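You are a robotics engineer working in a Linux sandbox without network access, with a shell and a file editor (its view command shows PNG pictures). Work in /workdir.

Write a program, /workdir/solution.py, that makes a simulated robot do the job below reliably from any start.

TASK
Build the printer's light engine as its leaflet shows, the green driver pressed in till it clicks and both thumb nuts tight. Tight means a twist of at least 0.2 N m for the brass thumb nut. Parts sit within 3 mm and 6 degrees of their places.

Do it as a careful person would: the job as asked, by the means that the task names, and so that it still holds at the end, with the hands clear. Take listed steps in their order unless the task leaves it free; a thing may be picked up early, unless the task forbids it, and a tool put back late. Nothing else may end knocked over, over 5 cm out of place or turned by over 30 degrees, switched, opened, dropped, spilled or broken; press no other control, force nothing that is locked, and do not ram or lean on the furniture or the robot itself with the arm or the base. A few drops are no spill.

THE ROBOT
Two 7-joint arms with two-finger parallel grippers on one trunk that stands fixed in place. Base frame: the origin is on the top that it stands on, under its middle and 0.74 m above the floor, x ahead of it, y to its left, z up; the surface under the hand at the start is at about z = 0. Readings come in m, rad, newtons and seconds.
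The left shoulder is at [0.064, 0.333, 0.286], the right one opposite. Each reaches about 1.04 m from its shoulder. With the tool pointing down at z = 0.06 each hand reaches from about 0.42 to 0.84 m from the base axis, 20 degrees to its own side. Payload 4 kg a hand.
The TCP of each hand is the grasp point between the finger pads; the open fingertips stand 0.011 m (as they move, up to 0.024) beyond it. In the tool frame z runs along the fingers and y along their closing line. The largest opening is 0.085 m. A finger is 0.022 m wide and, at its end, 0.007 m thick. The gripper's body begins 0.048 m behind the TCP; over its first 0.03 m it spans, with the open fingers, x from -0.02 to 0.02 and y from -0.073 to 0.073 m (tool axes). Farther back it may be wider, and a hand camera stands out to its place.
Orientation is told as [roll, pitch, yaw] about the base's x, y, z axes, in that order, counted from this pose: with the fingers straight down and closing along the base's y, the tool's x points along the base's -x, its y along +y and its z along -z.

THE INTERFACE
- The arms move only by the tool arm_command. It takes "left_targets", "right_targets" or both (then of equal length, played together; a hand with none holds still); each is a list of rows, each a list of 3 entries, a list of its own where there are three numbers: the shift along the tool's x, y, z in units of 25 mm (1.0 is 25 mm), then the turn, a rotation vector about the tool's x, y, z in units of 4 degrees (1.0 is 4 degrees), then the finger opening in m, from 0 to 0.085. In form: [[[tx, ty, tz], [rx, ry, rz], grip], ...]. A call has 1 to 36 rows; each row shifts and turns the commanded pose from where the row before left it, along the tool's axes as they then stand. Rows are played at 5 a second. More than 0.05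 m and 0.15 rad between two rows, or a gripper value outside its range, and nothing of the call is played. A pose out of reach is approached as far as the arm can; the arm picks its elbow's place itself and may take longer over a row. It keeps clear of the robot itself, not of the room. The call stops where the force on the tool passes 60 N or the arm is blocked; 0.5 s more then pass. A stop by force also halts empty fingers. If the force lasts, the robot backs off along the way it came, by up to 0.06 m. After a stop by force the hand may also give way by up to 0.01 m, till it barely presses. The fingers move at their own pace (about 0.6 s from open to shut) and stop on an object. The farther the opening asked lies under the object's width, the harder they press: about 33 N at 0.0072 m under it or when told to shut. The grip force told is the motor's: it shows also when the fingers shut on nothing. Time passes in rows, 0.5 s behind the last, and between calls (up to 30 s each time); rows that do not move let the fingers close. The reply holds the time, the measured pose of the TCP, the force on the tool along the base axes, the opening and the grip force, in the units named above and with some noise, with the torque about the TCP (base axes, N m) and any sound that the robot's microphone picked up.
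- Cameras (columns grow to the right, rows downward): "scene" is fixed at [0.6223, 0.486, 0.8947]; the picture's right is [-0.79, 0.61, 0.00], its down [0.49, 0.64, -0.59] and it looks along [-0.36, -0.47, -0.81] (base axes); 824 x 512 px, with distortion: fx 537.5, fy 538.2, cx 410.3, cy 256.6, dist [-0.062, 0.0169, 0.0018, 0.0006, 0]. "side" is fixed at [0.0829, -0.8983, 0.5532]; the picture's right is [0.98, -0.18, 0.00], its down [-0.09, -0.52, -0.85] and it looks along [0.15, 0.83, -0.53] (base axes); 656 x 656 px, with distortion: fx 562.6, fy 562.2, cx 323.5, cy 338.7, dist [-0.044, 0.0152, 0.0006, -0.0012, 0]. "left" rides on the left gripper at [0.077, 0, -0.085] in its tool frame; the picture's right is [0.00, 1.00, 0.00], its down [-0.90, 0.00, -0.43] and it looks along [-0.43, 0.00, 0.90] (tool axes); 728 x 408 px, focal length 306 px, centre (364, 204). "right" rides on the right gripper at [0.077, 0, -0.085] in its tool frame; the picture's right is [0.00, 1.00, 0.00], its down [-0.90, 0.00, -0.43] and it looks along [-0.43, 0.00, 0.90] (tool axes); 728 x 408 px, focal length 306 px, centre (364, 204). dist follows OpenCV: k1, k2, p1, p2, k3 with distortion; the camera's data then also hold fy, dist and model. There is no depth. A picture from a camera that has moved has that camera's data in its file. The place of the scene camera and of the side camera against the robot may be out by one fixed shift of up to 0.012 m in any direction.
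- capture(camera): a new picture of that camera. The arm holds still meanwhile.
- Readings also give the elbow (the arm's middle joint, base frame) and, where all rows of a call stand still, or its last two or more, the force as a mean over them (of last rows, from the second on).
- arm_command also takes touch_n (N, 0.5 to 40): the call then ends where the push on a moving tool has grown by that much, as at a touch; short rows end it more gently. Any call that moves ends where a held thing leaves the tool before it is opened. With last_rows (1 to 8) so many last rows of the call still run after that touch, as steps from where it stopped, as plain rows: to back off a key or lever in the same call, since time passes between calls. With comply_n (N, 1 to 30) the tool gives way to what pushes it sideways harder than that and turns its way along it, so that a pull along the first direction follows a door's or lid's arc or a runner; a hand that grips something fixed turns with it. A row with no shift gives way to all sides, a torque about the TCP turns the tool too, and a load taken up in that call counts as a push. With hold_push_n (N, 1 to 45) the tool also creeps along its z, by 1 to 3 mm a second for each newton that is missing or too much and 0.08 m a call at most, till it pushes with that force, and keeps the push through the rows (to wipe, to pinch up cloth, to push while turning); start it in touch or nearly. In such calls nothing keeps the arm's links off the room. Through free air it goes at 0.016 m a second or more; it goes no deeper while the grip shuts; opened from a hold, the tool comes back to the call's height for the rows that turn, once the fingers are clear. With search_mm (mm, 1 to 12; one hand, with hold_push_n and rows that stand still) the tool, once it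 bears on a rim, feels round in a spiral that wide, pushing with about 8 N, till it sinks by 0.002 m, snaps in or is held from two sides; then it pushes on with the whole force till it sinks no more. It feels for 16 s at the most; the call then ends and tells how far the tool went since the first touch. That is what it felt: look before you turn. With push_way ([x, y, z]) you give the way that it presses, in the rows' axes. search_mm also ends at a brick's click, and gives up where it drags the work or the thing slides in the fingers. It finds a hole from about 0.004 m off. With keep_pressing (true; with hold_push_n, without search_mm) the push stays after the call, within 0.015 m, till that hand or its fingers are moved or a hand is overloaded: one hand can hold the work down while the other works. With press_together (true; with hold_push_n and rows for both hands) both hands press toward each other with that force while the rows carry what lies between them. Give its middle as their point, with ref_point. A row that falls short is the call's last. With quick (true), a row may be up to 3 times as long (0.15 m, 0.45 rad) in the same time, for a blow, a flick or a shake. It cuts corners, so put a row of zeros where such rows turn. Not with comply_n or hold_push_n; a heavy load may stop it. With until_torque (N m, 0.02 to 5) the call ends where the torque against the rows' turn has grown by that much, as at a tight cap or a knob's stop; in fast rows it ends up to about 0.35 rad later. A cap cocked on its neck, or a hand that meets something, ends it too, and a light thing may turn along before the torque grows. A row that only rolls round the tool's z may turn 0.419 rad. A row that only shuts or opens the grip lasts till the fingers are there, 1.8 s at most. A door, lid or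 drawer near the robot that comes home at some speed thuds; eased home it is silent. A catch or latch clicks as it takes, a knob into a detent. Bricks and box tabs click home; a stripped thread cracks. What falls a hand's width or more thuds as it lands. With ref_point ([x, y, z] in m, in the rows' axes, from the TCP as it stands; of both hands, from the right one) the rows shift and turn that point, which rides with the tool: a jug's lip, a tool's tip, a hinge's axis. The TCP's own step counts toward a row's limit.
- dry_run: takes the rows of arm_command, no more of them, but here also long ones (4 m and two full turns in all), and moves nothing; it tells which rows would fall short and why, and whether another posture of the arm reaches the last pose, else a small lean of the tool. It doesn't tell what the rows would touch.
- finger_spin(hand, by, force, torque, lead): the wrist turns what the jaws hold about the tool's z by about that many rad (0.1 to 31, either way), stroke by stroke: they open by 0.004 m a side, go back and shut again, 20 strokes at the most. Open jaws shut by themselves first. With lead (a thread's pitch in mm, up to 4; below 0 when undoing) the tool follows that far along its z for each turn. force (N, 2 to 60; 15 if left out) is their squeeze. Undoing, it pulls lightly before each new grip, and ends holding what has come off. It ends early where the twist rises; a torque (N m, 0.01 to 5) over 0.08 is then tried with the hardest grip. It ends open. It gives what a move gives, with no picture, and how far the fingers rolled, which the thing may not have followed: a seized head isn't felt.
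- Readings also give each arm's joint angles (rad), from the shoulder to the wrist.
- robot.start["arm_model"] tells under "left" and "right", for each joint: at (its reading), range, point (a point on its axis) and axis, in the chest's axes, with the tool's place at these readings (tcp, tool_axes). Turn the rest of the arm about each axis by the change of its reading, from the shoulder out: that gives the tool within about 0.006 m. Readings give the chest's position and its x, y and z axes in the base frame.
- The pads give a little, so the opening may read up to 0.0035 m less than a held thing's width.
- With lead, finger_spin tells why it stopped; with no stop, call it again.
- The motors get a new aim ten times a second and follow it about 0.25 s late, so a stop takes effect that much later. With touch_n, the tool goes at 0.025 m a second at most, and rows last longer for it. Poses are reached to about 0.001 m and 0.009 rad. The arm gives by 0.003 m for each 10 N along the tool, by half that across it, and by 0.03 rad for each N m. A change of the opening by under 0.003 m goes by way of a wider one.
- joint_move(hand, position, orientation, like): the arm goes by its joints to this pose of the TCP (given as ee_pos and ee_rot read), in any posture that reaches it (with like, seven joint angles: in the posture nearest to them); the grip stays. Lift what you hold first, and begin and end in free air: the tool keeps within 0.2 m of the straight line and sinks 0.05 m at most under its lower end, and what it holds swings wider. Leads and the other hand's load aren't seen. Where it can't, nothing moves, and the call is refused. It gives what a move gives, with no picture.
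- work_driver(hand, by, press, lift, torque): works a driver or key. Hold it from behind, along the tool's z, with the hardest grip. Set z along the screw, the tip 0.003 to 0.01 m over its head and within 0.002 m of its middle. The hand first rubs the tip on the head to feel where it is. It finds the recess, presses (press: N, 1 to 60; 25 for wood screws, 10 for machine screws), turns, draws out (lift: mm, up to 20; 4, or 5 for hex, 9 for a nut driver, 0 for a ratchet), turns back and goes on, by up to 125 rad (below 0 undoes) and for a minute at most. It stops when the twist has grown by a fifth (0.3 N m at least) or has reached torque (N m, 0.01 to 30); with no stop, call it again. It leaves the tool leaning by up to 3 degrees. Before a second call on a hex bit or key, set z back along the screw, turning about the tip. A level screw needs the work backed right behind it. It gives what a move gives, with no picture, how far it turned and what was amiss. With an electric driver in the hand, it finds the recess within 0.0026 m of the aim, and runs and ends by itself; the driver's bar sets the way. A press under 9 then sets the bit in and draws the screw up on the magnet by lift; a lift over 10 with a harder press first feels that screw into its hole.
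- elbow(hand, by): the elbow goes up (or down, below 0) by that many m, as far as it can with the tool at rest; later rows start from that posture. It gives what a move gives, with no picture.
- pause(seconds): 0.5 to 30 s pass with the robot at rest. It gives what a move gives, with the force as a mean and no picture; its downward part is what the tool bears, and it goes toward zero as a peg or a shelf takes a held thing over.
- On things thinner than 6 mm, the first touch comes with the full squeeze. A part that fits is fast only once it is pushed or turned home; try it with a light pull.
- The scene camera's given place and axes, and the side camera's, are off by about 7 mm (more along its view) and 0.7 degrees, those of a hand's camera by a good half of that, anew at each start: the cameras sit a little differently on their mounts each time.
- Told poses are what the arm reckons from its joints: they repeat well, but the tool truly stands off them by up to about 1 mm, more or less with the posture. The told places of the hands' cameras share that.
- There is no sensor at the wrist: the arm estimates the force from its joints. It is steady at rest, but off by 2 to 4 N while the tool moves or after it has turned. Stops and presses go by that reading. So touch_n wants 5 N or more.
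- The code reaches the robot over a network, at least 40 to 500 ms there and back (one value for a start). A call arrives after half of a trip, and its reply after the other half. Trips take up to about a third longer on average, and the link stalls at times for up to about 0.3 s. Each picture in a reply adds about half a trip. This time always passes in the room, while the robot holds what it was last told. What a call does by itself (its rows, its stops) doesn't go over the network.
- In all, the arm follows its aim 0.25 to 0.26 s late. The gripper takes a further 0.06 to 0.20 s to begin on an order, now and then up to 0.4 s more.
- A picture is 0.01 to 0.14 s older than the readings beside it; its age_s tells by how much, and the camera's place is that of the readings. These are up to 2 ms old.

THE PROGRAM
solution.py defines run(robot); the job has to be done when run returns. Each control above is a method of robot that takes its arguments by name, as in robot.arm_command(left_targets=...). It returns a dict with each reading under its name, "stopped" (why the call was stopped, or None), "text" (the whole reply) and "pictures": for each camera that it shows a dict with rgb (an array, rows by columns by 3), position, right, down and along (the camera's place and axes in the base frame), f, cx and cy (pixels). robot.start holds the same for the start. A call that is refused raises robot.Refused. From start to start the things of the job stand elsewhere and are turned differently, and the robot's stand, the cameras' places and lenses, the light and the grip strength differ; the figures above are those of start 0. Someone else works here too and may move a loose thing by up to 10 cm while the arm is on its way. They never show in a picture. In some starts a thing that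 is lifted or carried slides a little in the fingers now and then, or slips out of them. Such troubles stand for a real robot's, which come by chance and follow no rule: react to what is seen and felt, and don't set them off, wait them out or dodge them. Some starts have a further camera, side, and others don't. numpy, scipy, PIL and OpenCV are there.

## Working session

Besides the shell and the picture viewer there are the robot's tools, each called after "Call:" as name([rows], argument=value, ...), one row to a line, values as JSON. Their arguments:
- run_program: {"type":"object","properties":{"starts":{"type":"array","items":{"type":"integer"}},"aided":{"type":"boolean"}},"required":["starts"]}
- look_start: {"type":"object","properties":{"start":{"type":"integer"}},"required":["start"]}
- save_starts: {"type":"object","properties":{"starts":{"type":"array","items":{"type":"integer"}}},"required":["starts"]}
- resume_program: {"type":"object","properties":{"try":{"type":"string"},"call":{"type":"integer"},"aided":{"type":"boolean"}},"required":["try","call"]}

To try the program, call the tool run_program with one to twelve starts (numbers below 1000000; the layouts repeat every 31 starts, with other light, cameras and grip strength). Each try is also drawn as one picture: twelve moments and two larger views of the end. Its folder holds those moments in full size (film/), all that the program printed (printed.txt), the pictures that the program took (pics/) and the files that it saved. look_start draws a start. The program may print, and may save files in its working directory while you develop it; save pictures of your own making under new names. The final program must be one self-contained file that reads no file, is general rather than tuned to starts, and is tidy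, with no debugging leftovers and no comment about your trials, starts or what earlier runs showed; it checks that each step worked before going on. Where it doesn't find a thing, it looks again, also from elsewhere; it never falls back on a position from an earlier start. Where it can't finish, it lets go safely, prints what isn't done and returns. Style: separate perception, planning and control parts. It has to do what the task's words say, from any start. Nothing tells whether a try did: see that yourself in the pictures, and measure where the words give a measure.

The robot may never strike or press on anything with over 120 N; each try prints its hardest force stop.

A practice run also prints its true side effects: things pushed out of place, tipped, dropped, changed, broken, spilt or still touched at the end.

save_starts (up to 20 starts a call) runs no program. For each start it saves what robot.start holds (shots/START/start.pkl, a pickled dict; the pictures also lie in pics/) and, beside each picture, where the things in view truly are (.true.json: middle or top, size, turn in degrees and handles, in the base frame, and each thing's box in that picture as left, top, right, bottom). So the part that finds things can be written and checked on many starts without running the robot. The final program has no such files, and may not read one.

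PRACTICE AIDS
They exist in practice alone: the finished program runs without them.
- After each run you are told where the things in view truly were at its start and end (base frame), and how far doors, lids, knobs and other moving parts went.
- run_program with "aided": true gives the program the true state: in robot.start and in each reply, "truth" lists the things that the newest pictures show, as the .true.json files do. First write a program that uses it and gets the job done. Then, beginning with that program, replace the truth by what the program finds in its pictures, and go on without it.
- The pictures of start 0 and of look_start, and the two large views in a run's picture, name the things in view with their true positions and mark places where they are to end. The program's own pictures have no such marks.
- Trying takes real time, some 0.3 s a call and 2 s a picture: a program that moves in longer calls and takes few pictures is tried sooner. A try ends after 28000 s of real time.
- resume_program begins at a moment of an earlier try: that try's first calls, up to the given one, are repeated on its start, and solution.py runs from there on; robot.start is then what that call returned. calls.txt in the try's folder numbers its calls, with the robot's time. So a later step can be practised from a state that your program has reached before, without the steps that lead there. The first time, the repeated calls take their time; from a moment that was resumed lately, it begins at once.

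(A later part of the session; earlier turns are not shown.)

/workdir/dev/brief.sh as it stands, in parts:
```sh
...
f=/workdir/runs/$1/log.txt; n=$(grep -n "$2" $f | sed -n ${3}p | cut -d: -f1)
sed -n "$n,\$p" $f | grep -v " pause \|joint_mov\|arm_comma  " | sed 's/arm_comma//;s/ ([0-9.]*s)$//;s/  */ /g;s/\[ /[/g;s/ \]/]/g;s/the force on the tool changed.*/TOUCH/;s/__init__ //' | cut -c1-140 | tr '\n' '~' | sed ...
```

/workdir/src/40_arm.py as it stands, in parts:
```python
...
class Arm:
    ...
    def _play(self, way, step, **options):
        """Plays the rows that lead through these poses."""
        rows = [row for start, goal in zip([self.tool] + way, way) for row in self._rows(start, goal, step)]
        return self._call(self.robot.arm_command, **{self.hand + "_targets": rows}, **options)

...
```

```bash
cd /workdir && f() { sed -n $2p runs/028_start$1/log.txt | grep -v " pause \|joint_mov" | sed 's/arm_comma//;s/ ([0-9.]*s)$//;s/  */ /g;s/\[ /[/g;s/ \]/]/g;s/the force on the tool changed.*/TOUCH/' | cut -c1-150; }; f 139 52,92; echo; f 139 566,600
```

```text
47 look left
 find_held [-0.2 -0.1 0.1 0. -0.3 0.1] a0.78 TRUE d[0.8 0.1 -0.4] yaw12 tilt90
48 131.7 l [436.5 -142.7 124.1] F [2.1, -1.5, -3.2] w 0.0319 g 27.8 
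49 look left
 find_held [-0.3 -0. 0.4 0.1 -0.2 0.1] a0.74 TRUE d[-0. -0.3 0.2] yaw-31 tilt90
50 133.3 l [436.5 -141.8 91.7] F [2.9, 0.2, -2.9] w 0.0319 g 27.1 
51 135.1 l touch [436.9 -142.7 83.8] F [-0.3, -0.5, 2.8] w 0.0319 g 27.5 
52 136.2 l [436.9 -142.7 82.6] F [0.1, -0.6, 2.6] w 0.0384 g 0.2 
53 138.1 l [437.6 -141.7 124.7] F [-1.4, -1.2, 2.4] w 0.0384 g 0.0 
54 look left
55 140.2 l [436.8 -142.9 198.8] F [-1.7, 0.7, 3.2] w 0.0384 g 0.1 
 toward ===== lamp bar7 left cost 10.5 lean 0 w32 op43 spot from [460.5 -140.6 0. 0. 0. 5.]
59 look left
 find_near lamp bar [0.9 0.3 -0. 0. 0. -0.5] a0.46 c1.00 TRUE d[-0.4 -0.7 66.5] yaw0 tilt90
60 161.9 l [467.1 -139.8 145.4] F [-2.3, -0.1, 1.3] w 0.0431 g 0.1 
61 look left
 find_near lamp bar [-0. -0.1 0.2 0. 0. 0.1] a0.46 c1.00 TRUE d[-0.3 -0.6 66.3] yaw0 tilt90
 __init__ !!!!! ('the lamp bar has moved',)
62 164.8 l [467.2 -139.9 145.5] F [-2.9, -0.2, 1.3] w 0.0492 g 0.1 
63 167.7 l touch [467.2 -139.6 200.4] F [3.5, 0.1, 1.5] w 0.0492 g 0.1 
 toward ===== lamp bar7 left cost 3.5 lean 50 w32 op43 feet from [462.1 -140.1 0. 0. 0. 171.1]
67 look left
 find_near lamp bar [0.7 1. 0. 0. 0. 7.1] a0.54 c1.00 TRUE d[-0.2 -0.1 66.5] yaw7 tilt90
 toward ===== lamp bar7 left cost 3.5 lean 50 w32 op43 feet from [461.2 -140.9 0. 0. 0. 178.3]
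70 look left
 find_near lamp bar [0.5 -0.2 -0. 0. 0. 6.6] a0.68 c1.00 TRUE d[0.3 -0.3 66.5] yaw0 tilt90
 toward ===== lamp bar7 left cost 3.5 lean 50 w32 op43 feet from [460.7 -140.7 0. -0. -0. -175.1]
73 look left
 find_near lamp bar [0.1 -0. -0. 0. 0. 0.1] a0.67 c1.00 TRUE d[0.4 -0.3 66.5] yaw0 tilt90
74 193.6 l [437.2 -143.2 144.6] F [0.3, -0.5, -0.2] w 0.0431 g 0.0 

420 look left
 find_held [-0.7 0.1 -0.3 -0. -0.2 -0.1] a0.93 TRUE d[0.4 0.3 12.8] yaw-0 tilt90
424 look left
 find_held [-0.6 0.1 0.2 -0.1 -0.4 -0.2] a0.92 TRUE d[-10.8 7. 0.1] yaw-21 tilt90
425 963.7 l [490.2 -134.4 123.3] F [1.3, -1.1, -1.8] w 0.0097 g 18.9 
426 look left
 find_held [-0.6 0.1 0.3 -0.2 -0.4 -0.2] a0.93 TRUE d[-11.2 6.7 0.1] yaw-35 tilt90
427 965.3 l [489.9 -133.8 91.7] F [0.3, -1.0, -1.8] w 0.0097 g 19.0 
428 967.1 l touch [490.3 -135.2 83.5] F [0.0, 2.3, 1.7] w 0.0097 g 18.6 
429 968.2 l [490.4 -135. 82.6] F [1.8, 1.5, -0.6] w 0.016 g 0.0 
430 970.1 l [489.9 -135.2 124.1] F [-0.3, 3.2, 0.2] w 0.016 g 0.1 
431 look left
432 972.1 l [490.6 -135.7 197.1] F [1.1, 3.1, 0.7] w 0.016 g 0.0 
 toward ===== lens holder10 left cost 9.8 lean 0 w36 op47 spot from [499.7 -141.1 0. 0. 0. 60.1]
437 look left
 find_near lens holder [0.5 0.3 -0.2 0. 0. 0.1] a0.85 c1.00 TRUE d[0.4 -0.4 66.2] yaw-0 tilt90
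438 997.1 l [501.4 -136.5 144.4] F [-1.4, 0.6, -1.1] w 0.0467 g 0.0 
439 look left
 find_near lens holder [-0.3 0.1 -0.3 0. 0. -0.2] a0.86 c1.00 TRUE d[0.6 -0.2 66.3] yaw0 tilt90
440 1000.2 l touch [501.9 -137.4 105.2] F [-0.1, 0.7, 1.5] w 0.0467 g 0.0 
441 1001.9 l [501.8 -137.4 105.2] F [-0.6, 0.5, 1.9] w 0.0401 g 26.9 
 __init__ !!!!! ("the fingers didn't get the lens holder",)
442 1003.2 l [501.8 -137.4 105.1] F [-0.5, 0.5, 2.2] w 0.0467 g 0.0 
443 1007.7 l touch [501.8 -137.3 200.2] F [1.0, 0.3, -0.1] w 0.0467 g 0.1 
444 1009.0 l [501.9 -137.3 200.] F [1.0, 1.2, 0.2] w 0.0851 g 0.0 
445 look left
 is_sure False []
```

```bash
cd /workdir && for r in 126 141; do echo == $r; grep -n "!!!!!\|=====\|find_leaning" runs/028_start$r/log.txt | sed -n '/SETUP DONE/,$p' | sed 's/ ([0-9.]*s)$//;s/  */ /g;s/\[ /[/g;s/ \]/]/g' | cut -c1-150; done
```

```text
== 126
344: SETUP DONE !!!!!
389: find_leaning [0.415 0.064] n3 NOTHING
399: find_leaning [0.188 0.119] n3 NOTHING
413: find_leaning [0.5 0.42] n3 NOTHING
423: find_leaning [0.188 0.119] n3 NOTHING
443: toward ===== lamp bar left cost 4.1 lean -12 w32 op43 seat from [338.9 98.8 0. 0. 0. 60.2]
483: toward ===== lamp bar7 left cost 2.8 lean 50 w32 op43 feet from [419.1 59.1 0. -0. -0. -134.9]
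494: __init__ !!!!! ('the hand stopped on its way (stopped in row 7 (left hand): the held thing left the tool; the commanded pose is now the measured 
500: toward ===== lamp bar left cost 4.2 lean -12 w32 op43 seat from [454.3 114.5 0. 0. 0. 54.5]
536: toward ===== lens holder left cost 0.3 lean 0 w36 op47 seat from [568.8 360.4 0. 0. 0. 37.]
575: toward ===== lens holder11 left cost 1.4 lean 34 w10 op21 feet from [500.4 419.5 0. 0. 0. 79.9]
603: toward ===== lens holder10 left cost 8.0 lean -34 w36 op47 feet from [380.2 139.3 0. 0. 0. 4.9]
610: __init__ !!!!! ('the lens holder lies another way up',)
613: toward ===== lens holder11 right cost 1.9 lean 34 w10 op21 feet from [386.2 130. 0. -0. -0. -167.3]
623: __init__ !!!!! ("the lens holder isn't where it was",)
670: find_leaning [0.569 0.361] n3 NOTHING
681: find_leaning [0.188 0.119] n3 NOTHING
772: find_leaning [0.569 0.361] n3 NOTHING
782: find_leaning [0.188 0.119] n3 NOTHING
== 141
207: SETUP DONE !!!!!
243: find_leaning [0.46 0.18] n3 NOTHING
253: find_leaning [0.54 0.015] n3 NOTHING
282: toward ===== lamp bar9 left cost 1.5 lean 34 w32 op43 feet from [467.7 180.8 0. 0. 0. 20.1]
309: toward ===== lamp bar7 left cost 3.5 lean 50 w32 op43 feet from [380.3 140. 0. 0. 0. 40.2]
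337: toward ===== lamp bar left cost 0.7 lean 0 w32 op43 seat from [460.2 180. 0. -0. -0. -150.]
417: find_leaning [0.46 0.179] n3 NOTHING
427: find_leaning [0.539 0.015] n3 NOTHING
456: toward ===== lamp bar9 right cost 17.6 lean -34 w32 op53 feet from [575.2 -203.5 0. 0. 0. 0.1]
468: __init__ !!!!! ("the lamp bar isn't where it was",)
506: find_leaning [0.46 0.179] n3 NOTHING
516: find_leaning [0.539 0.015] n3 lamp bar [704.8 -14.1 9.1 -0.4 1.8 104.1] tilt2 a0.55 TRUE d[7.2 -5.1 -8.6] yaw1 tilt0
518: toward ===== lamp bar right cost 3.2 lean 12 w32 op43 seat from [704.8 -14.1 9.1 -0.4 1.8 104.1]
531: __init__ !!!!! ("the fingers didn't get the lamp bar",)
570: find_leaning [0.46 0.179] n3 NOTHING
580: find_leaning [0.539 0.015] n3 lamp bar [705.2 -20.4 1. 0.2 0.2 105.1] tilt0 a0.76 TRUE d[-0.2 0.4 -0.5] yaw-0 tilt0
582: toward ===== lamp bar left cost 48.1 lean 12 w32 op69 seat from [705.2 -20.4 1. 0.2 0.2 105.1]
592: __init__ !!!!! ("the fingers didn't get the lamp bar",)
630: find_leaning [0.46 0.179] n3 NOTHING
640: find_leaning [0.539 0.015] n3 lamp bar [702.2 -27.5 0.8 -0.5 -0.3 106.7] tilt0 a0.72 TRUE d[-0.2 2.5 -0.3] yaw0 tilt0
642: toward ===== lamp bar right cost 46.5 lean 12 w32 op69 seat from [702.2 -27.5 0.8 -0.5 -0.3 106.7]
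```

```bash
cd /workdir && cat src/24_find.py src/28_track.py
```

```text
def edge_field(image, blur):
    """Each pixel's edge as a vector, up to 1 long, at twice the angle of its normal."""
    logs = np.log(cv2.GaussianBlur(image, (0, 0), blur) + 20)
    right, down = cv2.Sobel(logs, -1, 1, 0) / 8, cv2.Sobel(logs, -1, 0, 1) / 8
    field = doubled(np.stack([right, down], axis=-1)).mean(axis=2)
    return field / (np.linalg.norm(field, axis=2, keepdims=True) + 0.03 ** 2)


def doubled(vectors):
    x, y = vectors[..., 0], vectors[..., 1]
    return np.stack([x * x - y * y, 2 * x * y], axis=-1)


def shift_merits(view, shape, place, shifts, hiders):
    """How well each shift, in the base frame, brings the shape's edges onto the picture's."""
    trace = Trace(view, shape, place, hiders, 1)
    points = apply(inverse(view.pose), apply(place, trace.points[::2]) + shifts[:, None])
    pixels = np.clip(np.round(view.pixels(points)).astype(int), 0, view.size - 1)
    return (view.edges[pixels[..., 1], pixels[..., 0]] * doubled(trace.across[::2])).sum(axis=(1, 2))


def best_shifts(view, shape, place, shifts, count, hiders=()):
    return shifts[np.argsort(-shift_merits(view, shape, place, shifts, hiders))[:count]]


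def best_guesses(views, kind, places, shifts, hiders):
    """Those few of the poses that, with the best of the shifts, bring the edges best onto the pictures'."""
    found = []
    for place in places:
        merits = sum(shift_merits(view, kind.shape, place, shifts, hiders) for view in views)
        shifted = twist(shifts[merits.argmax()]) @ place
        found.append((shifted, merits.max() * colour_match(views[0], kind, shifted, hiders)))
    return [shifted for shifted, _ in sorted(found, key=lambda one: -one[1])[:3]]


def best_turns(view, kind, place, hiders):
    steps, yaws = np.linspace(-9 * MM, 9 * MM, 13), np.arange(0, 360 / kind.sides - 10, 12) * DEG
    return best_guesses([view], kind, [place @ pose(yaw=yaw) for yaw in yaws], lattice(steps, steps, [0]), hiders)


def best_leans(views, kind, place, hiders):
    """A few poses near this one, leaning any way, and nearer to the first camera or farther from it."""
    middle = place @ pose(z=kind.middle)
    steps, ray = np.linspace(-7.5 * MM, 7.5 * MM, 11), unit(middle[:3, 3] - views[0].pose[:3, 3])
    shifts = lattice(steps, steps, 2 * steps) @ [(1, 0, 0), (0, 1, 0), ray]
    angles = np.clip(6 * MM / np.abs(kind.shape.points[:, 1::-1]).max(axis=0), 0.1, 0.3)
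    places = [middle @ twist(turn=lean) @ pose(z=-kind.middle)
              for lean in lattice(*np.outer(angles, range(-2, 3)), [0])]
    return best_guesses(views, kind, places, shifts, hiders)


def find_pads(view):
    """Sets the camera's place on the hand by where the open fingers show in its picture."""
    fits = [fit([view], PADS, twist(shift) @ view.tool, [MM, MM, MM, 0, 0, 0])
            for shift in best_shifts(view, PADS, view.tool, lattice(*[np.arange(-13, 14) * MM] * 3), 8)]
    seeming, _ = best_fit(fits)
    view.camera.error = inverse(MOUNT) @ inverse(seeming) @ view.pose


def colour_match(view, kind, place, hiders=()):
    """From 0 to 1: how well the colour at this place suits the kind, as far as it shows."""
    misfit, eye = 0, (inverse(place) @ view.pose)[:3, 3]
    hiders = view.in_the_way(hiders, kind.shape, place)
    for one in kind.patches:
        spots = apply(place, one.spots)
        spots = spots[view.shows(view.beside_fingers, spots) & ((eye - one.spots) @ one.facing > 0)]
        for shape, where in hiders:
            spots = spots[~shape.hides(apply(inverse(where), spots), (inverse(where) @ view.pose)[:3, 3], 2 * MM)]
        if len(spots) >= 3:
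            colours = view.sample(view.pixels(apply(inverse(view.pose), spots))[None])[0]
            seen = np.median(shade(colours), axis=0) - view.table_shade
            misfit += (((seen - np.clip(seen, *one.colour)) / (0.2, 0.06, 0.06)) ** 2).sum()
    return np.exp(-misfit)


@functools.lru_cache(maxsize=None)
def top_patterns(kind):
    """The cell size, and for each turn the edge field of the kind's top face."""
    shape = kind.shape
    cell = 1.5 * MM if shape.radius < 0.07 else 2.5 * MM
    top = (shape.points[:, 2] > kind.top - 1.2 * MM) & (np.abs(shape.tangents[:, 2]) < 0.5)
    half = int(np.linalg.norm(shape.points[top, :2], axis=1).max() / cell) + 2
    patterns = []
    for yaw in np.linspace(0, np.pi, 1 if kind.round else int(1.2 * half), endpoint=False):
        pattern = np.zeros((2 * half + 1, 2 * half + 1, 2), np.float32)
        cells = np.round(apply(pose(yaw=yaw), shape.points[top])[:, :2] / cell).astype(int) + half
        normals = apply(pose(yaw=yaw + np.pi / 2), shape.tangents[top])
        np.add.at(pattern, tuple(cells.T), doubled(normals[:, 1::-1]) / top.sum())
        patterns.append((yaw, pattern))
    return cell, half, patterns


def likely_places(view, kind, low, high, count, hiders, level=0):
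    """Poses between the two corners at which the picture shows something like the kind's top."""
    cell, half, patterns = top_patterns(kind)
    grid = np.moveaxis(np.indices(np.int32((high - low) / cell) + 2 * half + 1), 0, -1)
    grid = np.dstack([low + (grid - half) * cell, np.full(grid.shape[:2], level + kind.top)])
    field = edge_field(view.sample(view.pixels(apply(inverse(view.pose), grid))), 0.8)
    field *= view.shows(view.beside_fingers, grid)[..., None]
    merit, turn = -1, 0
    for yaw, pattern in patterns:
        match = cv2.matchTemplate(field, pattern, cv2.TM_CCORR)
        merit, turn = np.maximum(merit, match), np.where(match > merit, yaw, turn)
    peaks = np.argwhere((merit == ndimage.maximum_filter(merit, 7)) & (merit > 0.12))
    peaks = sorted(map(tuple, peaks), key=merit.__getitem__, reverse=True)[:40 * count]
    ends = (0, np.pi) if kind.sides == 1 else (0,)
    places = [pose(*(low + np.multiply(peak, cell)), level, turn[peak] + end) for peak in peaks for end in ends]
    suited = (place for place in places if colour_match(view, kind, place, hiders) > 0.3)
    return itertools.islice(suited, count * len(ends))


def on_table(kind, spread=3 * MM):
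    """How far the pose of a thing that stands on the table may be off."""
    return [spread, spread, 0.3 * MM, 0, 0, 0 if kind.round else spread / 0.05]


class Sighting:
    """Something in one picture that may be a thing of this kind, standing on the table."""

    def __init__(self, view, kind, guess, hiders):
        self.view, self.kind = view, kind
        fits = [fit([view], kind.shape, start, on_table(kind), hiders)
                for start in (best_turns(view, kind, guess, hiders) if kind.righted else [guess])]
        place, suited = best_fit((place, agreed * colour_match(view, kind, place, hiders)) for place, agreed in fits)
        trace = Trace(view, kind.shape, place, hiders, 1)
        self.sureness = kind.trust * suited * min(trace.share / 0.7, 1)
        self.explained = (suited - 0.25) * trace.length.sum()
        self.top = inverse(view.pose) @ raised(place, kind.top)
        self.place = self.place_if((0, 0, 0))

    def place_if(self, turn):
        """Where it stands if the camera is turned about the fingers by this much."""
        camera = self.view.tool @ twist(turn=turn) @ MOUNT @ self.view.camera.error
        top = camera @ self.top
        ray = top[:3, 3] - camera[:3, 3]
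        x, y, _ = camera[:3, 3] + ray * (self.kind.top - camera[2, 3]) / ray[2]
        return pose(x, y, 0, heading(top))


def sightings_in(view, kind, low, high, hiders=()):
    """What the picture shows of this kind between the two corners, the surest first."""
    guesses = likely_places(view, kind, low, high, len(kind.seats) + 4, hiders)
    kept = []
    for sighting in sorted((Sighting(view, kind, guess, hiders) for guess in guesses),
                           key=lambda sighting: -sighting.sureness):
        if sighting.sureness > 0.3 and not overlaps(kind, sighting.place,
                                                    [(kind.shape, other.place) for other in kept]):
            kept.append(sighting)
    return kept


def overlaps(kind, place, solids):
    """Whether, seen from above, a thing there would reach into the bounds of one of the solids."""
    points = apply(place, kind.shape.points * 0.7)
    for shape, where in solids:
        reach = np.abs(shape.points[shape.points[:, 2] < 0.02, :2]).max(axis=0)
        if (np.abs(apply(inverse(where), points)[:, :2]) < reach).all(axis=1).any():
            return True
    return False


def aim_cameras(cameras, groups):
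    """Turns the cameras about the fingers so that the sightings in each group fall together."""
    def scatter(turns):
        turn = dict(zip(cameras, turns.reshape(-1, 3)))
        places = [np.array([one.place_if(turn[one.view.camera])[:2, 3] for one in group]) for group in groups]
        return np.concatenate([turns / 0.01] + [(xy - xy.mean(axis=0)).ravel() / (0.7 * MM) for xy in places])

    turns = least_squares(scatter, np.zeros(3 * len(cameras)), loss="soft_l1", x_scale=0.01).x
    for camera, turn in zip(cameras, turns.reshape(-1, 3)):
        camera.error = inverse(MOUNT) @ twist(turn=turn) @ MOUNT @ camera.error


def find_near(view, kind, place, hiders, within):
    """The best pose for an upright thing that may be a little off, and how well it suits the picture."""
    steps = np.linspace(-within, within, 13)
    shifts = best_shifts(view, kind.shape, place, lattice(steps, steps, [0]), 2, hiders)
    return best_fit(fit([view], kind.shape, twist(shift) @ place, on_table(kind, within / 2), hiders)
                    for shift in [(0, 0, 0), *shifts])


def find_again(view, scene, thing, load=()):
    """Where a thing stands on the table now, or None. Someone may have moved it."""
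    kind, others = thing.kind, scene.solids(thing)
    hiders = others + list(load)
    place, agreed = find_near(view, kind, thing.place, hiders, 6 * MM)
    sureness = agreed * (1 if kind is SINK else max(colour_match(view, kind, place, hiders), 0.7))
    if sureness < 0.7:
        loose = scene.solids(thing, *scene.seated)
        for other in sightings_in(view, kind, place[:2, 3] - 0.12, place[:2, 3] + 0.12, hiders):
            if (other.sureness > sureness + 0.1 and not overlaps(kind, other.place, loose)
                    and scene.terrain.surrounds(kind.shape, other.place)):
                place, sureness = other.place, other.sureness
    return place if sureness > 0.3 else None


def way_up(view, scene, thing):
    """The sighting that best explains a close view of a thing that has fallen."""
    return max((Sighting(view, kind, thing.place, scene.solids(thing)) for kind in ways_up(thing.kind.part)),
               key=lambda sighting: sighting.explained * (1.1 if sighting.kind is thing.kind else 1))


def leaning_guesses(view, scene, kind, spot):
    """Rough poses near a spot at which something like this kind may lie on or against known things."""
    for level in (0.01, 0.035, 0.06):
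        places = likely_places(view, kind, spot - 0.15, spot + 0.15, 10, scene.solids(), level)
        beside = [place for place in places
                  if 2 * MM < scene.gap(apply(place, [(0, 0, kind.middle)])) < kind.shape.radius]
        for place in beside[:4]:
            yield best_turns(view, kind, place, scene.solids())[0] if kind.righted else place


def unrolled(kind, place):
    """The pose of a round part that lies on its side, rolled so that its y axis is level."""
    roll = np.arctan2(-place[2, 1], place[2, 2]) if kind.part.round and not kind.round else 0
    return place @ twist((0, 0, kind.middle), (roll, 0, 0)) @ pose(z=-kind.middle)


def find_leaning(views, scene, part, spot):
    """The part as it lies on or against other things near this spot, or None."""
    solids, best = scene.solids(), (None, 0.33)
    for first, kind in itertools.product(views[:2], [kind for kind in ways_up(part) if kind.trust == 1]):
        ordered = sorted(views, key=lambda view: view is not first)
        spread = [5 * MM] * 3 + [0.15, 0.15, 0 if kind.round else 0.15]
        for guess in leaning_guesses(first, scene, kind, spot):
            place, agreed = best_fit(fit(views, kind.shape, start, spread, solids, (6, 4, 3, 2, 1.5))
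                                     for start in best_leans(ordered, kind, guess, solids))
            thing = Thing(kind, unrolled(kind, place), leans=True)
            colour = np.mean([colour_match(view, kind, place, solids) for view in views])
            share = np.mean([Trace(view, kind.shape, place, solids, 1).share for view in views])
            doubt = 1 + 0.2 * tilt(place) ** 2 + 0.3 * scene.times_disproved(thing)
            if scene.could_bear(thing):
                best = best_fit([best, (thing, agreed * colour * min(share / 0.8, 1) / doubt)])
    return best[0]


def find_held(view, kind, held, may_swing):
    """The pose, in the tool frame, of the part between the fingers. It may have slid or swung."""
    def fit_from(guess, skew):
        def sights_at(change):
            return [(view, kind.shape, view.tool @ twist(change[:3], change[3:]) @ guess, [])]

        sights = sights_at(align(sights_at, (MM, 0.5 * MM, MM, skew, 3 * skew, skew), (4, 3, 2, 1.5)))
        return inverse(view.tool) @ sights[0][2], agreement(sights)

    def swung_by(angle, reach):
        swung = view.tool @ twist(turn=(0, angle * DEG, 0)) @ held
        slides = lattice(np.arange(-reach, reach + 1), [0], np.arange(-6, 15)) * MM @ view.tool[:3, :3].T
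        return inverse(view.tool) @ twist(best_shifts(view, kind.shape, swung, slides, 1)[0]) @ swung

    best, agreed = fit_from(held, 0.003)
    for enough, swings, reach, skew in ((0.7, range(-16, 17, 4), 12, 0.003), (0.45, range(-80, 81, 5), 45, 0.03)):
        if may_swing and agreed < enough:
            other, suits = best_fit(fit_from(swung_by(swing, reach), skew) for swing in swings)
            if suits > agreed + 0.16:
                best, agreed = other, suits
    return best


def is_seated(view, scene, thing, goal):
    """Whether the picture shows the thing at its goal."""
    spread = [2 * MM] * 3 + [0.03, 0.03, 0 if thing.kind.round else 0.03]
    place, agreed = fit([view], thing.kind.shape, goal, spread, scene.solids(thing))
    seen, wanted = (apply(frame, (0, 0, thing.kind.top)) - view.pose[:3, 3] for frame in (place, goal))
    aside = np.linalg.norm(np.cross(seen, unit(wanted)))
    return agreed > 0.35 and aside < 3 * MM and angle_between(place, goal) < 6 * DEG
```

```bash
cd /workdir && cat src/00_head.py src/22_table.py src/26_scene.py
```

```text
"""Builds the printer's light engine as its leaflet shows.

The file has five parts: geometry, shapes, perception, planning and control.
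Lengths are in m, angles in rad, and poses are 4 x 4 matrices in the base frame.
"""
import collections
import contextlib
import dataclasses
import functools
import itertools

import cv2
import numpy as np
from scipy import ndimage
from scipy.optimize import least_squares
from scipy.spatial import ConvexHull, distance_matrix
from scipy.spatial.transform import Rotation

MM = 0.001
DEG = np.pi / 180
HANDS = ("left", "right")


# =============================================================================
# GEOMETRY
# =============================================================================

def pose(x=0.0, y=0.0, z=0.0, yaw=0.0):
    c, s = np.cos(yaw), np.sin(yaw)
    return np.array([[c, -s, 0, x], [s, c, 0, y], [0, 0, 1, z], [0, 0, 0, 1.0]])


def twist(shift=(0, 0, 0), turn=(0, 0, 0)):
    """The pose made of a shift and a rotation vector."""
    frame = np.eye(4)
    frame[:3, :3] = cv2.Rodrigues(np.array(turn, float))[0]
    frame[:3, 3] = shift
    return frame


def inverse(frame):
    back = np.eye(4)
    back[:3, :3] = frame[:3, :3].T
    back[:3, 3] = -frame[:3, :3].T @ frame[:3, 3]
    return back


def apply(frame, points):
    return np.asarray(points, float) @ frame[:3, :3].T + frame[:3, 3]


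def raised(frame, height):
    return pose(z=height) @ frame


def turns_round(count):
    return [pose(yaw=2 * np.pi * i / count) for i in range(count)]


def heading(frame):
    return np.arctan2(frame[1, 0], frame[0, 0])


def flattened(frame):
    """The same pose, but upright on the table."""
    return pose(frame[0, 3], frame[1, 3], 0, heading(frame))


def tilt(frame):
    return np.arccos(np.clip(frame[2, 2], -1, 1))


def turn_of(frame):
    return Rotation.from_matrix(frame[:3, :3]).as_rotvec()


def distance(first, second):
    return np.linalg.norm(first[:3, 3] - second[:3, 3])


def angle_between(first, second):
    return np.linalg.norm(turn_of(inverse(first) @ second))


def wrap(angle, period=2 * np.pi):
    return (angle + period / 2) % period - period / 2


def unit(vectors):
    return vectors / np.maximum(np.linalg.norm(vectors, axis=-1, keepdims=True), 1e-12)


def lattice(*ranges):
    return np.stack(np.meshgrid(*ranges), axis=-1).reshape(-1, len(ranges))


def prism_distance(beside, above):
    """The distance from an upright solid, given how far beside it and how far above it a point is."""
    return (np.hypot(np.maximum(beside, 0), np.maximum(above, 0))
            + np.minimum(np.maximum(beside, above), 0))


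def beads(start, end, radius):
    """Balls, as rows of x, y, z and radius, that fill a rod."""
    count = int(np.ceil(np.linalg.norm(np.subtract(end, start)) / (0.7 * radius))) + 1
    return np.c_[np.linspace(start, end, count), np.full(count, radius)]


def moved_balls(frame, balls):
    return np.c_[apply(frame, balls[:, :3]), balls[:, 3]]


TOOL_DOWN = np.diag([-1.0, 1.0, -1.0, 1.0])


def told_tool(reading, hand):
    frame = twist(reading[hand + "_ee_pos"])
    frame[:3, :3] = Rotation.from_euler("xyz", reading[hand + "_ee_rot"]).as_matrix()
    return frame @ TOOL_DOWN




def shade(colours):
    """The brightness, and red and blue against green, all on a log scale."""
    red, green, blue = np.moveaxis(np.log(colours + 8), -1, 0)
    return np.stack([green, red - green, blue - green], axis=-1)


def bare_table(image, usable):
    """Which pixels show the table: the largest plain grey patch, and those like it."""
    logs = np.log(cv2.GaussianBlur(image, (0, 0), 1.2) + 20)
    slope = np.hypot(cv2.Sobel(logs, -1, 1, 0), cv2.Sobel(logs, -1, 0, 1)).max(axis=2) / 8
    plain = cv2.morphologyEx(np.uint8(usable & (slope < 0.012)), cv2.MORPH_OPEN, np.ones((5, 5)))
    _, labels, measures, _ = cv2.connectedComponentsWithStats(plain, connectivity=4)
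    areas = measures[:, cv2.CC_STAT_AREA]
    shades = {label: np.median(shade(image[labels == label][::5]), axis=0)
              for label in np.argsort(-areas) if label and areas[label] > 300}
    greys = [seen for seen in list(shades.values())[:3] if np.abs(seen[1:]).max() < 0.09]
    return np.isin(labels, [label for label, seen in shades.items()
                            if greys and np.linalg.norm((seen - greys[0]) / (0.35, 0.025, 0.025)) < 1])


class Terrain:
    """Where the room is known to be free.

    A line of sight that ends on bare table is free. Elsewhere something as tall as the leaflet's
    stand may be, and beyond the outline of all that is known to be free, a wall.
    """

    CELL = 0.01
    CORNER = np.array([-0.5, -1.3])
    CELLS = (190, 260)
    LEVELS = np.arange(0, 0.29, 0.02)
    TALLEST = 0.30

    def __init__(self, free_points):
        self.grid = np.stack(np.indices(self.CELLS), axis=-1) * self.CELL + self.CORNER
        self.height = np.full(self.CELLS, self.TALLEST)
        self.free_points = np.array(free_points)[:, :2]
        self.outlines = self.walls = None
        self.settle([])

    def add(self, view):
        for level in self.LEVELS:
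            shown = view.shows(view.table, np.dstack([self.grid, np.full(self.CELLS, level)]))
            self.height[shown] = np.minimum(self.height[shown], level)

    def settle(self, solids):
        """Works out the walls, and the outlines of what the known solids don't account for."""
        self.walls = ConvexHull(np.vstack([self.free_points, self.grid[self.height == 0]])).equations
        ground = np.c_[self.grid.reshape(-1, 2), np.full(self.height.size, 5 * MM)]
        unknown = self.height > 0
        for shape, place in solids:
            unknown &= shape.distance(apply(inverse(place), ground)).reshape(self.CELLS) > 0.025
        unknown = ndimage.binary_opening(unknown, np.ones((5, 5)), border_value=1)
        taller = [unknown & (self.height > level) for level in self.LEVELS]
        self.outlines = np.array([ndimage.distance_transform_edt(~cells)
                                  - ndimage.distance_transform_edt(cells) for cells in taller]) * self.CELL

    def _cells(self, points):
        cells = np.round((points[:, :2] - self.CORNER) / self.CELL).astype(int)
        return tuple(np.clip(cells, 0, np.array(self.CELLS) - 1).T)

    def height_at(self, points):
        return self.height[self._cells(points)]

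    def surrounds(self, shape, place):
        """Whether a fair part of the ground round a thing was seen to be bare table."""
        outline = shape.points * (1, 1, 0)
        return (self.height_at(apply(place, outline + 0.022 * unit(outline))) == 0).mean() > 0.15

    def distance(self, points):
        """How far each point is from all unknown things on the table."""
        beside = self.outlines[(slice(None),) + self._cells(points)]
        return prism_distance(beside, points[:, 2] - self.LEVELS[:, None] - 0.02).min(axis=0)

    def wall_distance(self, points):
        return -(points[:, :2] @ self.walls[:, :2].T + self.walls[:, 2]).max(axis=1)


@dataclasses.dataclass(eq=False)
class Thing:
    kind: Kind
    place: np.ndarray
    seat: np.ndarray = None    # its pose on the heat sink, once it sits there
    fell: bool = False         # whether it may lie another way up than it seems to
    leans: bool = False        # whether it lies on or against other things

    def move_to(self, found):
        """Takes over a pose that a picture shows, but stays the same way round."""
        self.leans = self.leans and distance(found, self.place) < 0.012
        turn = 0 if self.kind.round else wrap(heading(found) - heading(self.place), 2 * np.pi / self.kind.sides)
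        self.place = found if self.leans else pose(*found[:2, 3], 0, heading(self.place) + turn)


class Scene:
    """The things of the job, where they were last seen, and the terrain round them."""

    def __init__(self, start):
        free = [(x, y, 0) for x in (-0.2, 0.1) for y in (-0.395, 0.395)]
        free += [picture["position"] for picture in start["pictures"].values()]
        free += [start[hand + point] for hand in HANDS for point in ("_ee_pos", "_elbow")]
        self.terrain = Terrain(free)
        self.things = []
        self.vacant = []        # things that weren't where they had seemed to be
        self.last_poses = {}    # by kind: the last known pose of one that has gone missing
        self.slips = {}         # and, if it slipped, how far the hand had come by then

    @property
    def sink(self):
        return self.of(SINK)[0]

    @property
    def seated(self):
        return [thing for thing in self.things if thing.seat is not None]

    def of(self, kind):
        return [thing for thing in self.things if thing.kind.part is kind]

    def loose(self, kind):
        return [thing for thing in self.of(kind) if thing.seat is None]

    def in_seat(self, kind, seat):
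        return next((thing for thing in self.seated
                     if thing.kind is kind and distance(thing.seat, seat) < 0.01), None)

    def lacking(self, kind):
        return max(len(kind.seats), 1) - len(self.of(kind))

    def solids(self, *left_out):
        return [(thing.kind.shape, thing.place) for thing in self.things if thing not in left_out]

    def gap(self, points):
        """How near the points come to the known things."""
        return min(shape.distance(apply(inverse(place), points)).min() for shape, place in self.solids())

    def could_bear(self, thing):
        """Whether a new thing would touch known ones, without being one of them, or inside them or the table."""
        points = apply(thing.place, thing.kind.shape.points)
        return (points[:, 2].min() > -5 * MM and -7 * MM < self.gap(points) < 0.015
                and self.gap(apply(thing.place, [(0, 0, thing.kind.middle)])) > MM
                and all(distance(thing.place, other.place) > 0.018 for other in self.of(thing.kind.part)))

    def times_disproved(self, thing):
        return sum(gone.kind is thing.kind and distance(gone.place, thing.place) < 0.01 for gone in self.vacant)

    def settle(self):
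        self.terrain.settle(self.solids() + [(ROBOT_FEET, np.eye(4))])

    def lose(self, thing):
        self.things.remove(thing)
        self.vacant.append(thing)
        if not (thing.fell or thing.leans):
            self.last_poses[thing.kind] = thing.place
        self.settle()

    def landing_spots(self, kind):
        """Where a missing part may have come down, the likeliest first."""
        if kind not in self.last_poses:
            return []
        start, end = self.last_poses[kind][:2, 3], self.slips.get(kind, self.last_poses[kind])[:2, 3]
        spots = [sink.place[:2, 3] for sink in self.of(SINK)]
        for spot in np.linspace(end, start, 8):
            if all(np.linalg.norm(spot - other) > 0.12 for other in spots):
                spots.append(spot)
        return sorted(spots, key=lambda spot: np.linalg.norm(spot - end))

    def take_in(self, thing):
        """Adds a thing that has been found.

        Where its looks don't tell which end is its top, it has tipped away from where it stood.
        """
        before = self.last_poses.get(thing.kind.righted)
        if before is not None and not thing.kind.round:
            shift = (inverse(before) @ thing.place)[1, 3]
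            thing.place = max((thing.place @ turn for turn in turns_round(thing.kind.sides)),
                              key=lambda place: shift * (inverse(before) @ place)[1, 0])
        self.things.append(thing)
        if thing.kind is SINK:
            self.move_sink(thing.place)

    def move_sink(self, place):
        self.sink.place = place
        for thing in self.things:
            if thing.seat is not None:
                thing.place = place @ thing.seat


class Survey:
    """Gathers the things that the scene lacks from pictures taken high over the table."""

    def __init__(self, scene, after_mishap=False):
        self.scene, self.after_mishap = scene, after_mishap
        self.kinds = sorted(filter(scene.lacking, (SINK,) + STEPS), key=lambda kind: -kind.shape.radius)
        self.sought = self.kinds + [kind for kind in FALLEN if after_mishap and kind.part in self.kinds]
        self.views, self.sightings = [], []

    def add(self, view):
        terrain = self.scene.terrain
        terrain.add(view)
        self.scene.settle()
        cells = np.c_[terrain.grid.reshape(-1, 2), np.zeros(terrain.height.size)]
        cells = cells[view.overlooks(cells) & view.shows(view.table, cells), :2]
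        if len(cells) > 80:
            self.views.append(view)
            for kind in self.sought:
                self.sightings += sightings_in(view, kind, cells.min(axis=0), cells.max(axis=0), self.scene.solids())

    def add_till_sure(self, views):
        for view in views:
            self.add(view)
            if self.is_sure():
                return True
        return False

    def calibrate(self, open_views):
        """Finds how the cameras sit, given a view of each with its fingers fully open."""
        self._aim([view.camera for view in open_views])
        for view in open_views:
            find_pads(view)
        self._aim([view.camera for view in open_views])

    def _aim(self, cameras):
        aim_cameras(cameras, [group for _, group in self.groups(0.02)])
        for sighting in self.sightings:
            sighting.place = sighting.place_if((0, 0, 0))

    def groups(self, within=0.006):
        """The things found, each with its sightings."""
        found, solids = [], self.scene.solids(*self.scene.seated)
        for kind in self.kinds:
            alike = [one for one in self.sightings if one.kind.part is kind]
            groups = [sorted((other for other in alike
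                              if other.kind is one.kind and distance(other.place, one.place) < within),
                             key=lambda other: -other.sureness) for one in alike]
            wanted = len(found) + self.scene.lacking(kind)
            for group in sorted(groups, key=self.weight, reverse=True):
                thing = Thing(group[0].kind, group[0].place, fell=self.after_mishap)
                if (len(found) < wanted and self.weight(group) > 0.06
                        and not overlaps(thing.kind, thing.place, solids)
                        and self.scene.terrain.surrounds(thing.kind.shape, thing.place)):
                    found.append((thing, group))
                    solids.append((thing.kind.shape, thing.place))
        return found

    def is_sure(self):
        """Whether all that is lacking has been seen well."""
        sure = [group for _, group in self.groups() if self.weight(group) > 0.15]
        return len(sure) == sum(map(self.scene.lacking, self.kinds))

    def conclude(self):
        for thing, _ in self.groups():
            self.scene.take_in(thing)
        self.scene.settle()

    def weight(self, group):
        """The evidence of these sightings, less that of the pictures that lack one."""
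        middle = raised(group[0].place, group[0].kind.top)[:3, 3]
        missed = {view for view in self.views if view.overlooks(middle)} - {one.view for one in group}
        evidence = sum(one.sureness ** 4 for one in group) - 0.035 * len(missed)
        before = self.scene.last_poses.get(group[0].kind.part)
        far = before is not None and distance(before, group[0].place) > 0.5
        return evidence / (1 + far + 2 * self.scene.times_disproved(group[0]))
```

```bash
cd /workdir && cat src/30_chain.py src/32_room.py
```

```text
# =============================================================================
# PLANNING
# =============================================================================

class Chain:
    """One arm's kinematics. Postures have the elbow up and the third joint at zero."""

    SPARE = np.transpose([(0.1, 0.05, 0, 0.18, 0.1, 0.05, 0.15),
                          (-0.1, -0.05, 0, -0.04, -0.1, -0.05, -0.15)])

    def __init__(self, start, hand):
        model = start["arm_model"][hand]
        chest = twist(start["chest position"])
        chest[:3, :3] = np.transpose(start["chest axes"])
        self.limits = model["range"] + self.SPARE
        self.points = apply(chest, model["point"])
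        self.axes = unit(np.array(model["axis"]) @ chest[:3, :3].T)
        tool = twist(model["tcp"])
        tool[:3, :3] = Rotation.from_matrix(np.transpose(model["tool_axes"])).as_matrix()
        upright = self.links(-np.array(model["at"]))
        self.points = np.array([apply(link, point) for link, point in zip(upright, self.points)])
        self.axes = np.array([link[:3, :3] @ axis for link, axis in zip(upright, self.axes)])
        self.rest = upright[-1] @ chest @ tool
        self.shoulder = np.r_[self.points[0, :2], self.points[1, 2]]
        self.elbow = self.points[3]
        self.wrist = np.r_[self.points[4, :2], self.points[5, 2]]

    def links(self, joints):
        """How each link has moved from where it is with all joints at zero."""
        frames = [np.eye(4)]
        for point, axis, angle in zip(self.points, self.axes, joints):
            step = twist(turn=axis * angle)
            step[:3, 3] = point - step[:3, :3] @ point
            frames.append(frames[-1] @ step)
        return frames[1:]

    def tool(self, joints):
        return self.links(joints)[-1] @ self.rest

    def posture(self, tool):
        """The joint angles that reach the pose with room to spare, or None."""
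        x, y, z = apply(tool @ inverse(self.rest), self.wrist) - self.shoulder
        sideways = self.wrist[1] - self.shoulder[1]
        upper, fore = self.elbow[2] - self.shoulder[2], self.wrist[2] - self.elbow[2]
        out = np.sqrt(max(x * x + y * y - sideways ** 2, 0))
        cosine = (out ** 2 + z ** 2 - upper ** 2 - fore ** 2) / (2 * upper * fore)
        if abs(cosine) > 1 or out < 0.05:
            return None
        bend = np.arccos(cosine)
        lean = np.arctan2(out, z) - np.arctan2(fore * np.sin(bend), upper + fore * cosine)
        swing = np.arctan2(y, x) - np.arctan2(sideways, out)
        rest = inverse(pose(yaw=swing) @ twist(turn=(0, lean + bend, 0))) @ tool @ inverse(self.rest)
        angles = [swing, lean, 0, bend, np.arctan2(rest[1, 2], rest[0, 2]),
                  np.arccos(np.clip(rest[2, 2], -1, 1)), np.arctan2(rest[2, 1], -rest[2, 0])]
        joints = wrap(angles * np.sign(self.axes.sum(axis=1)))
        inside = (joints > self.limits[:, 0]) & (joints < self.limits[:, 1])
        return joints if inside.all() else None

    def limbs(self, joints):
        """Balls that fill the arm from its foot to the elbow, and from there to the wrist."""
        links = self.links(joints)
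        elbow, wrist = apply(links[2], self.elbow), apply(links[4], self.wrist)
        foot = self.shoulder * (1, 1, 0)
        inner = [beads(foot, self.shoulder, 0.052), beads(foot + (0, 0, 0.22), self.shoulder, 0.07),
                 beads(self.shoulder, elbow, 0.06)]
        return np.vstack(inner), np.vstack([np.r_[elbow, 0.07], beads(elbow, wrist, 0.052)])


LIFT = 0.115         # how high a part is lifted before it is carried
NEAR = 0.04          # how far over a part the hand has a last look
PICK_SLACK = 0.011   # how much wider than a part the fingers come down
LEAVE_SLACK = 0.006  # and how much wider they leave it


@functools.lru_cache(maxsize=None)
def hand_balls(opening):
    """Balls, in the tool frame, that fill the two fingers' ends, and the rest of the hand."""
    tip, half = fingertip(opening), opening / 2
    fingers = []
    body = [beads((0, 0, -0.1), (0, 0, -0.27), 0.047), [(-0.04, 0, -0.11, 0.028), (0, 0, -0.31, 0.07)],
            beads((0.08, -0.012, -0.1), (0.08, 0.012, -0.1), 0.026),
            beads((0.055, -0.025, -0.16), (0.055, 0.025, -0.16), 0.03)]
    for side in (-1, 1):
        pad, back = side * (half + 0.0037), side * (half + 0.009)
        fingers += [beads((-0.0075, pad, tip - up), (0.0075, pad, tip - up), 0.0037)[::2]
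                    for up in (0.0035, 0.012, 0.024)]
        fingers.append(beads((0, back, tip - 0.01), (0, back, tip - 0.04), 0.007))
        body.append(beads((0, side * (half + 0.016), tip - 0.054), (0, side * 0.05, -0.085), 0.018))
    return np.vstack(fingers), np.vstack(body)


class Room:
    """All that one arm has to keep clear of."""

    POLE = beads((0, 0, 0.11), (-0.26, 0, 1.1), 0.026)

    def __init__(self, chain, terrain, solids, other_arm):
        self.chain, self.terrain, self.solids = chain, terrain, solids
        self.robot = np.vstack([self.POLE, other_arm])

    def gap_to_things(self, balls):
        gap = 0.05
        for shape, place in self.solids:
            local = apply(inverse(place), balls[:, :3])
            if (np.linalg.norm(local, axis=1) - balls[:, 3]).min() < shape.radius + gap:
                gap = min(gap, (shape.distance(local) - balls[:, 3]).min())
        return gap

    def gaps(self, joints, opening, load=None):
        """How near the arm, less its fingers' ends, is to the robot, known things, walls and unknown things."""
        inner, forearm = self.chain.limbs(joints)
        body = hand_balls(opening)[1]
        hand = moved_balls(self.chain.tool(joints), body if load is None else np.vstack([body, load]))
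        balls = np.vstack([hand, forearm])
        centres, radii = balls[:, :3], balls[:, 3]
        return (min(ball_gap(hand, inner), ball_gap(balls, self.robot), *(ROBOT_FEET.distance(centres) - radii)),
                min(self.gap_to_things(hand), *(centres[:, 2] - radii)),
                (self.terrain.wall_distance(centres) - radii).min() + 0.01,
                (self.terrain.distance(centres) - radii).min())

    def above(self, tool):
        """The pose from which the hand comes down to this one: straight over it, if it reaches there."""
        inward = unit((self.chain.shoulder - tool[:3, 3]) * (1, 1, 0))
        for back in (0, 0.02, 0.04, 0.06):
            above = twist(back * inward) @ raised(tool, LIFT)
            if self.chain.posture(twist(-0.005 * inward) @ above) is not None:
                return above
        return raised(tool, LIFT)

    def strain(self, tool, opening, from_above=True):
        """How tight it is for the hand at this pose: 0 in the open, inf if it can't be there."""
        if self.chain.posture(tool) is None:
            return np.inf
        way = [tool, raised(tool, NEAR), self.above(tool)] if from_above else [tool]
        postures = [self.chain.posture(step) for step in way]
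        if any(joints is None for joints in postures):
            return np.inf
        ends = moved_balls(tool, hand_balls(opening)[0])
        fingers = self.gap_to_things(np.vstack([ends + (0, 0, up, 0) for up in (0, 0.01, 0.02)]))
        gaps = np.min([self.gaps(joints, opening) for joints in postures], axis=0)
        known, unknown = gaps[:3].min(), gaps[3]
        if min(fingers, *(ends[:, 2] - ends[:, 3])) < -0.5 * MM or known < 3 * MM or unknown < -0.06:
            return np.inf
        spare = np.abs(np.array(postures)[:, :, None] - self.chain.limits).min()
        lacks = (4 - fingers / MM) / 2, (0.03 - known) / 0.007, (0.02 - unknown) / 0.012, (0.15 - spare) / 0.12
        return (np.maximum(lacks, 0) ** 2).sum()

    def route(self, start, goal, opening, load=None):
        """The postures to go by, or None where no way is clear."""
        fingers = hand_balls(opening)[0]
        load = fingers if load is None else np.vstack([fingers, load])
        ends = [self.gaps(joints, opening, load) for joints in (start, goal)]
        wanted = np.minimum(np.min(ends, axis=0) - 0.004, (0.03, 0.03, 0.03, 0.02))
        ways = [[start] + first + last[::-1] + [goal]
                for first in self._ways_out(start) for last in self._ways_out(goal)]
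        allowed = np.r_[0.7 * np.maximum([*wanted[:2], abs(wanted[2])], 0.005), 0.03]
        best, least_lack = None, 1
        for way in sorted(ways, key=lambda way: np.abs(np.diff(way, axis=0)).sum() + len(way)):
            lack = 0
            for joints in np.vstack([joint_steps(*leg, 0.07) for leg in zip(way, way[1:])]):
                lack = max(lack, *((wanted - self.gaps(joints, opening, load)) / allowed))
                if lack >= least_lack:
                    break
            if lack < 0.1:
                return way[1:]
            if lack < least_lack:
                best, least_lack = way[1:], lack
        return best

    def _ways_out(self, joints):
        """Ways from a posture up into free air."""
        tool = self.chain.tool(joints)
        inward = unit((self.chain.shoulder - tool[:3, 3]) * (1, 1, 0))
        upright = np.r_[joints[0], 0.1 * np.sign(joints[1]), joints[2], 1.3, 0, 1.6, joints[6]]
        ways = [[], [upright]]
        for back, height in itertools.product((0, 0.1, -0.1), (0.2, 0.34)):
            above = self.chain.posture(twist(back * inward) @ raised(tool, max(height - tool[2, 3], 0.03)))
            if above is not None:
                ways += [[above], [above, upright]] if height > 0.3 else [[above]]
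        return ways


def ball_gap(these, those):
    return (distance_matrix(these[:, :3], those[:, :3]) - these[:, 3:] - those[:, 3]).min()


def joint_steps(start, end, step):
    """Postures evenly spread after the start up to the end. The last joint counts for less."""
    span = np.abs((end - start) * (1, 1, 1, 1, 0.6, 0.6, 0.2)).max()
    return np.linspace(start, end, int(span / step) + 2)[1:]


LOOKOUTS = [(-50, 0.42, 0), (-20, 0.42, 30), (30, 0.38, 30), (35, 0.28, 0), (85, 0.28, 15)]
FURTHER_LOOKOUTS = [(120, 0.3, 20), (85, 0.45, 20), (55, 0.5, 25), (10, 0.55, 30), (-22, 0.64, 30),
                    (-50, 0.6, 25), (-10, 0.3, 0)]


def lookouts(chain, table):
    """Postures from which the camera overlooks the table.

    Each entry gives the bearing away from the other arm, the distance and the outward lean.
    """
    for bearing, distance, lean in table:
        foot = pose(*chain.shoulder[:2], 0, bearing * DEG * np.sign(chain.shoulder[1]))
        joints = chain.posture(foot @ pose(distance, 0, 0.36, np.pi) @ leaning(lean * DEG))
        if joints is not None:
            yield joints


def close_lookouts(room, spot):
    """Postures from which the camera looks at a spot closely: from either side and from above."""
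    rows = [[pose(*spot) @ turn @ pose(0.035, side, 0.18) @ TOOL_DOWN for side in (0.09, -0.09, 0)]
            for turn in turns_round(8)]
    return max(([room.chain.posture(tool) for tool in row if room.strain(tool, 0.085, from_above=False) < 8]
                for row in rows), key=len)


def leaning(angle):
    """The tool pointing down, then leant so that its fingers point toward the camera's side."""
    return twist(turn=(0, angle, 0)) @ TOOL_DOWN


def parking(joints):
    """The posture in which an arm is out of the other's way."""
    return np.r_[0.25, 0, 0, 0.45, 0, 1.5, np.clip(joints[6], -1.5, 1.5)]


def arm_balls(chain, joints):
    return np.vstack(chain.limbs(joints) + (moved_balls(chain.tool(joints), np.vstack(hand_balls(0.085))),))
```

```bash
cd /workdir && f() { sed -n $2p runs/028_start$1/log.txt | grep -v " pause \|joint_mov" | sed 's/arm_comma//;s/ ([0-9.]*s)$//;s/  */ /g;s/\[ /[/g;s/ \]/]/g;s/the force on the tool changed.*/TOUCH/' | cut -c1-150; }; grep -n "=====\|!!!!" runs/028_start141/log.txt | head -12| sed 's/ ([0-9.]*s)$//;s/  */ /g;s/\[ /[/g;s/ \]/]/g' | cut -c1-150; f 141 582,594; cat dev/pics.py
```

```text
46: toward ===== lamp bar left cost 1.1 lean 34 w32 op43 feet from [768.2 35.5 0. 0. 0. 146.8]
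73: toward ===== lamp bar7 left cost 3.2 lean 50 w32 op43 feet from [460.2 180. 0. 0. 0. 40.3]
98: toward ===== lamp bar left cost 1.1 lean 34 w32 op43 feet from [764.5 153.4 0. 0. 0. 167.]
124: toward ===== lamp bar left cost 9.6 lean 0 w9 op20 spot from [699.9 60.4 0. 0. 0. -69.9]
134: __init__ !!!!! ("the lamp bar isn't where it was",)
137: toward ===== lens holder right cost 9.0 lean 24 w36 op47 spot from [819. -62.8 0. 0. 0. 5.2]
166: toward ===== lens holder left cost 2.0 lean 34 w36 op47 feet from [740.4 -20.1 0. 0. 0. 90.1]
179: __init__ !!!!! ('the fingers met something on their way down to the lens holder',)
182: toward ===== lens holder left cost 2.1 lean 44 w36 op47 feet from [742. -19.7 0. 0. 0. 91.6]
191: __init__ !!!!! ('the fingers met something on their way down to the lens holder',)
194: toward ===== lens holder left cost 2.4 lean -34 w36 op47 feet from [742.3 -20.4 0. 0. 0. 91.5]
203: __init__ !!!!! ("the lens holder isn't where it was",)
 toward ===== lamp bar left cost 48.1 lean 12 w32 op69 seat from [705.2 -20.4 1. 0.2 0.2 105.1]
451 look left
 find_near lamp bar [-0.3 0.2 -0.4 -0. 0. 0.1] a0.64 c1.00 TRUE d[-0.1 0.7 -0.1] yaw-0 tilt0
452 1362.3 l [700.6 -18.3 67.8] F [-0.6, -0.1, 1.2] w 0.0691 g 0.0 
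453 look left
 find_near lamp bar [0.3 0.1 -0.3 0. 0. -0.1] a0.67 c1.00 TRUE d[0. 0.4 0.2] yaw-0 tilt0
454 1365.6 l touch [701. -17.9 27.9] F [-0.2, -1.0, 1.3] w 0.0691 g 0.1 
455 1367.1 l [703.3 -17.8 34.7] F [0.4, 1.2, 6.8] w 0.0248 g 1.3 
 __init__ !!!!! ("the fingers didn't get the lamp bar",)
456 1369.0 l [703.2 -17.8 34.7] F [0.9, -0.3, 0.2] w 0.0312 g 0.1 
457 1376.4 l touch [703.2 -18. 192.9] F [-0.1, 0.8, 0.0] w 0.0312 g 0.2 
from lib import *
ims=[];sc=float(sys.argv[1])
for a in sys.argv[2:]:
    r,ns=a.split(':');R=Rec(r.replace('s','_start'))
    for n in ns.split(','):
        o=n.endswith('o');n=int(n.strip('o'));n=min(k for k in R.looks if k>=n);v=R.view(n)
        if o:
            S=R.scene(n,False);so=S.solids()+([(v.held[0].shape,v.tool@find_held(v,*v.held,True))] if v.held else [])
            im=draw([(v,a,b,[x for x in so if x[1] is not b]) for a,b in so if distance(b,v.tool)<.35 or a is so[0][0]],max(sc,1),label=f'{r}:{n}');ims.append(im if sc>=1 else cv2.resize(im,None,fx=sc,fy=sc,interpolation=cv2.INTER_AREA))
        else:ims.append(bgr(v,sc,f'{r}:{n}'))
pack(ims,'a',1480)
```

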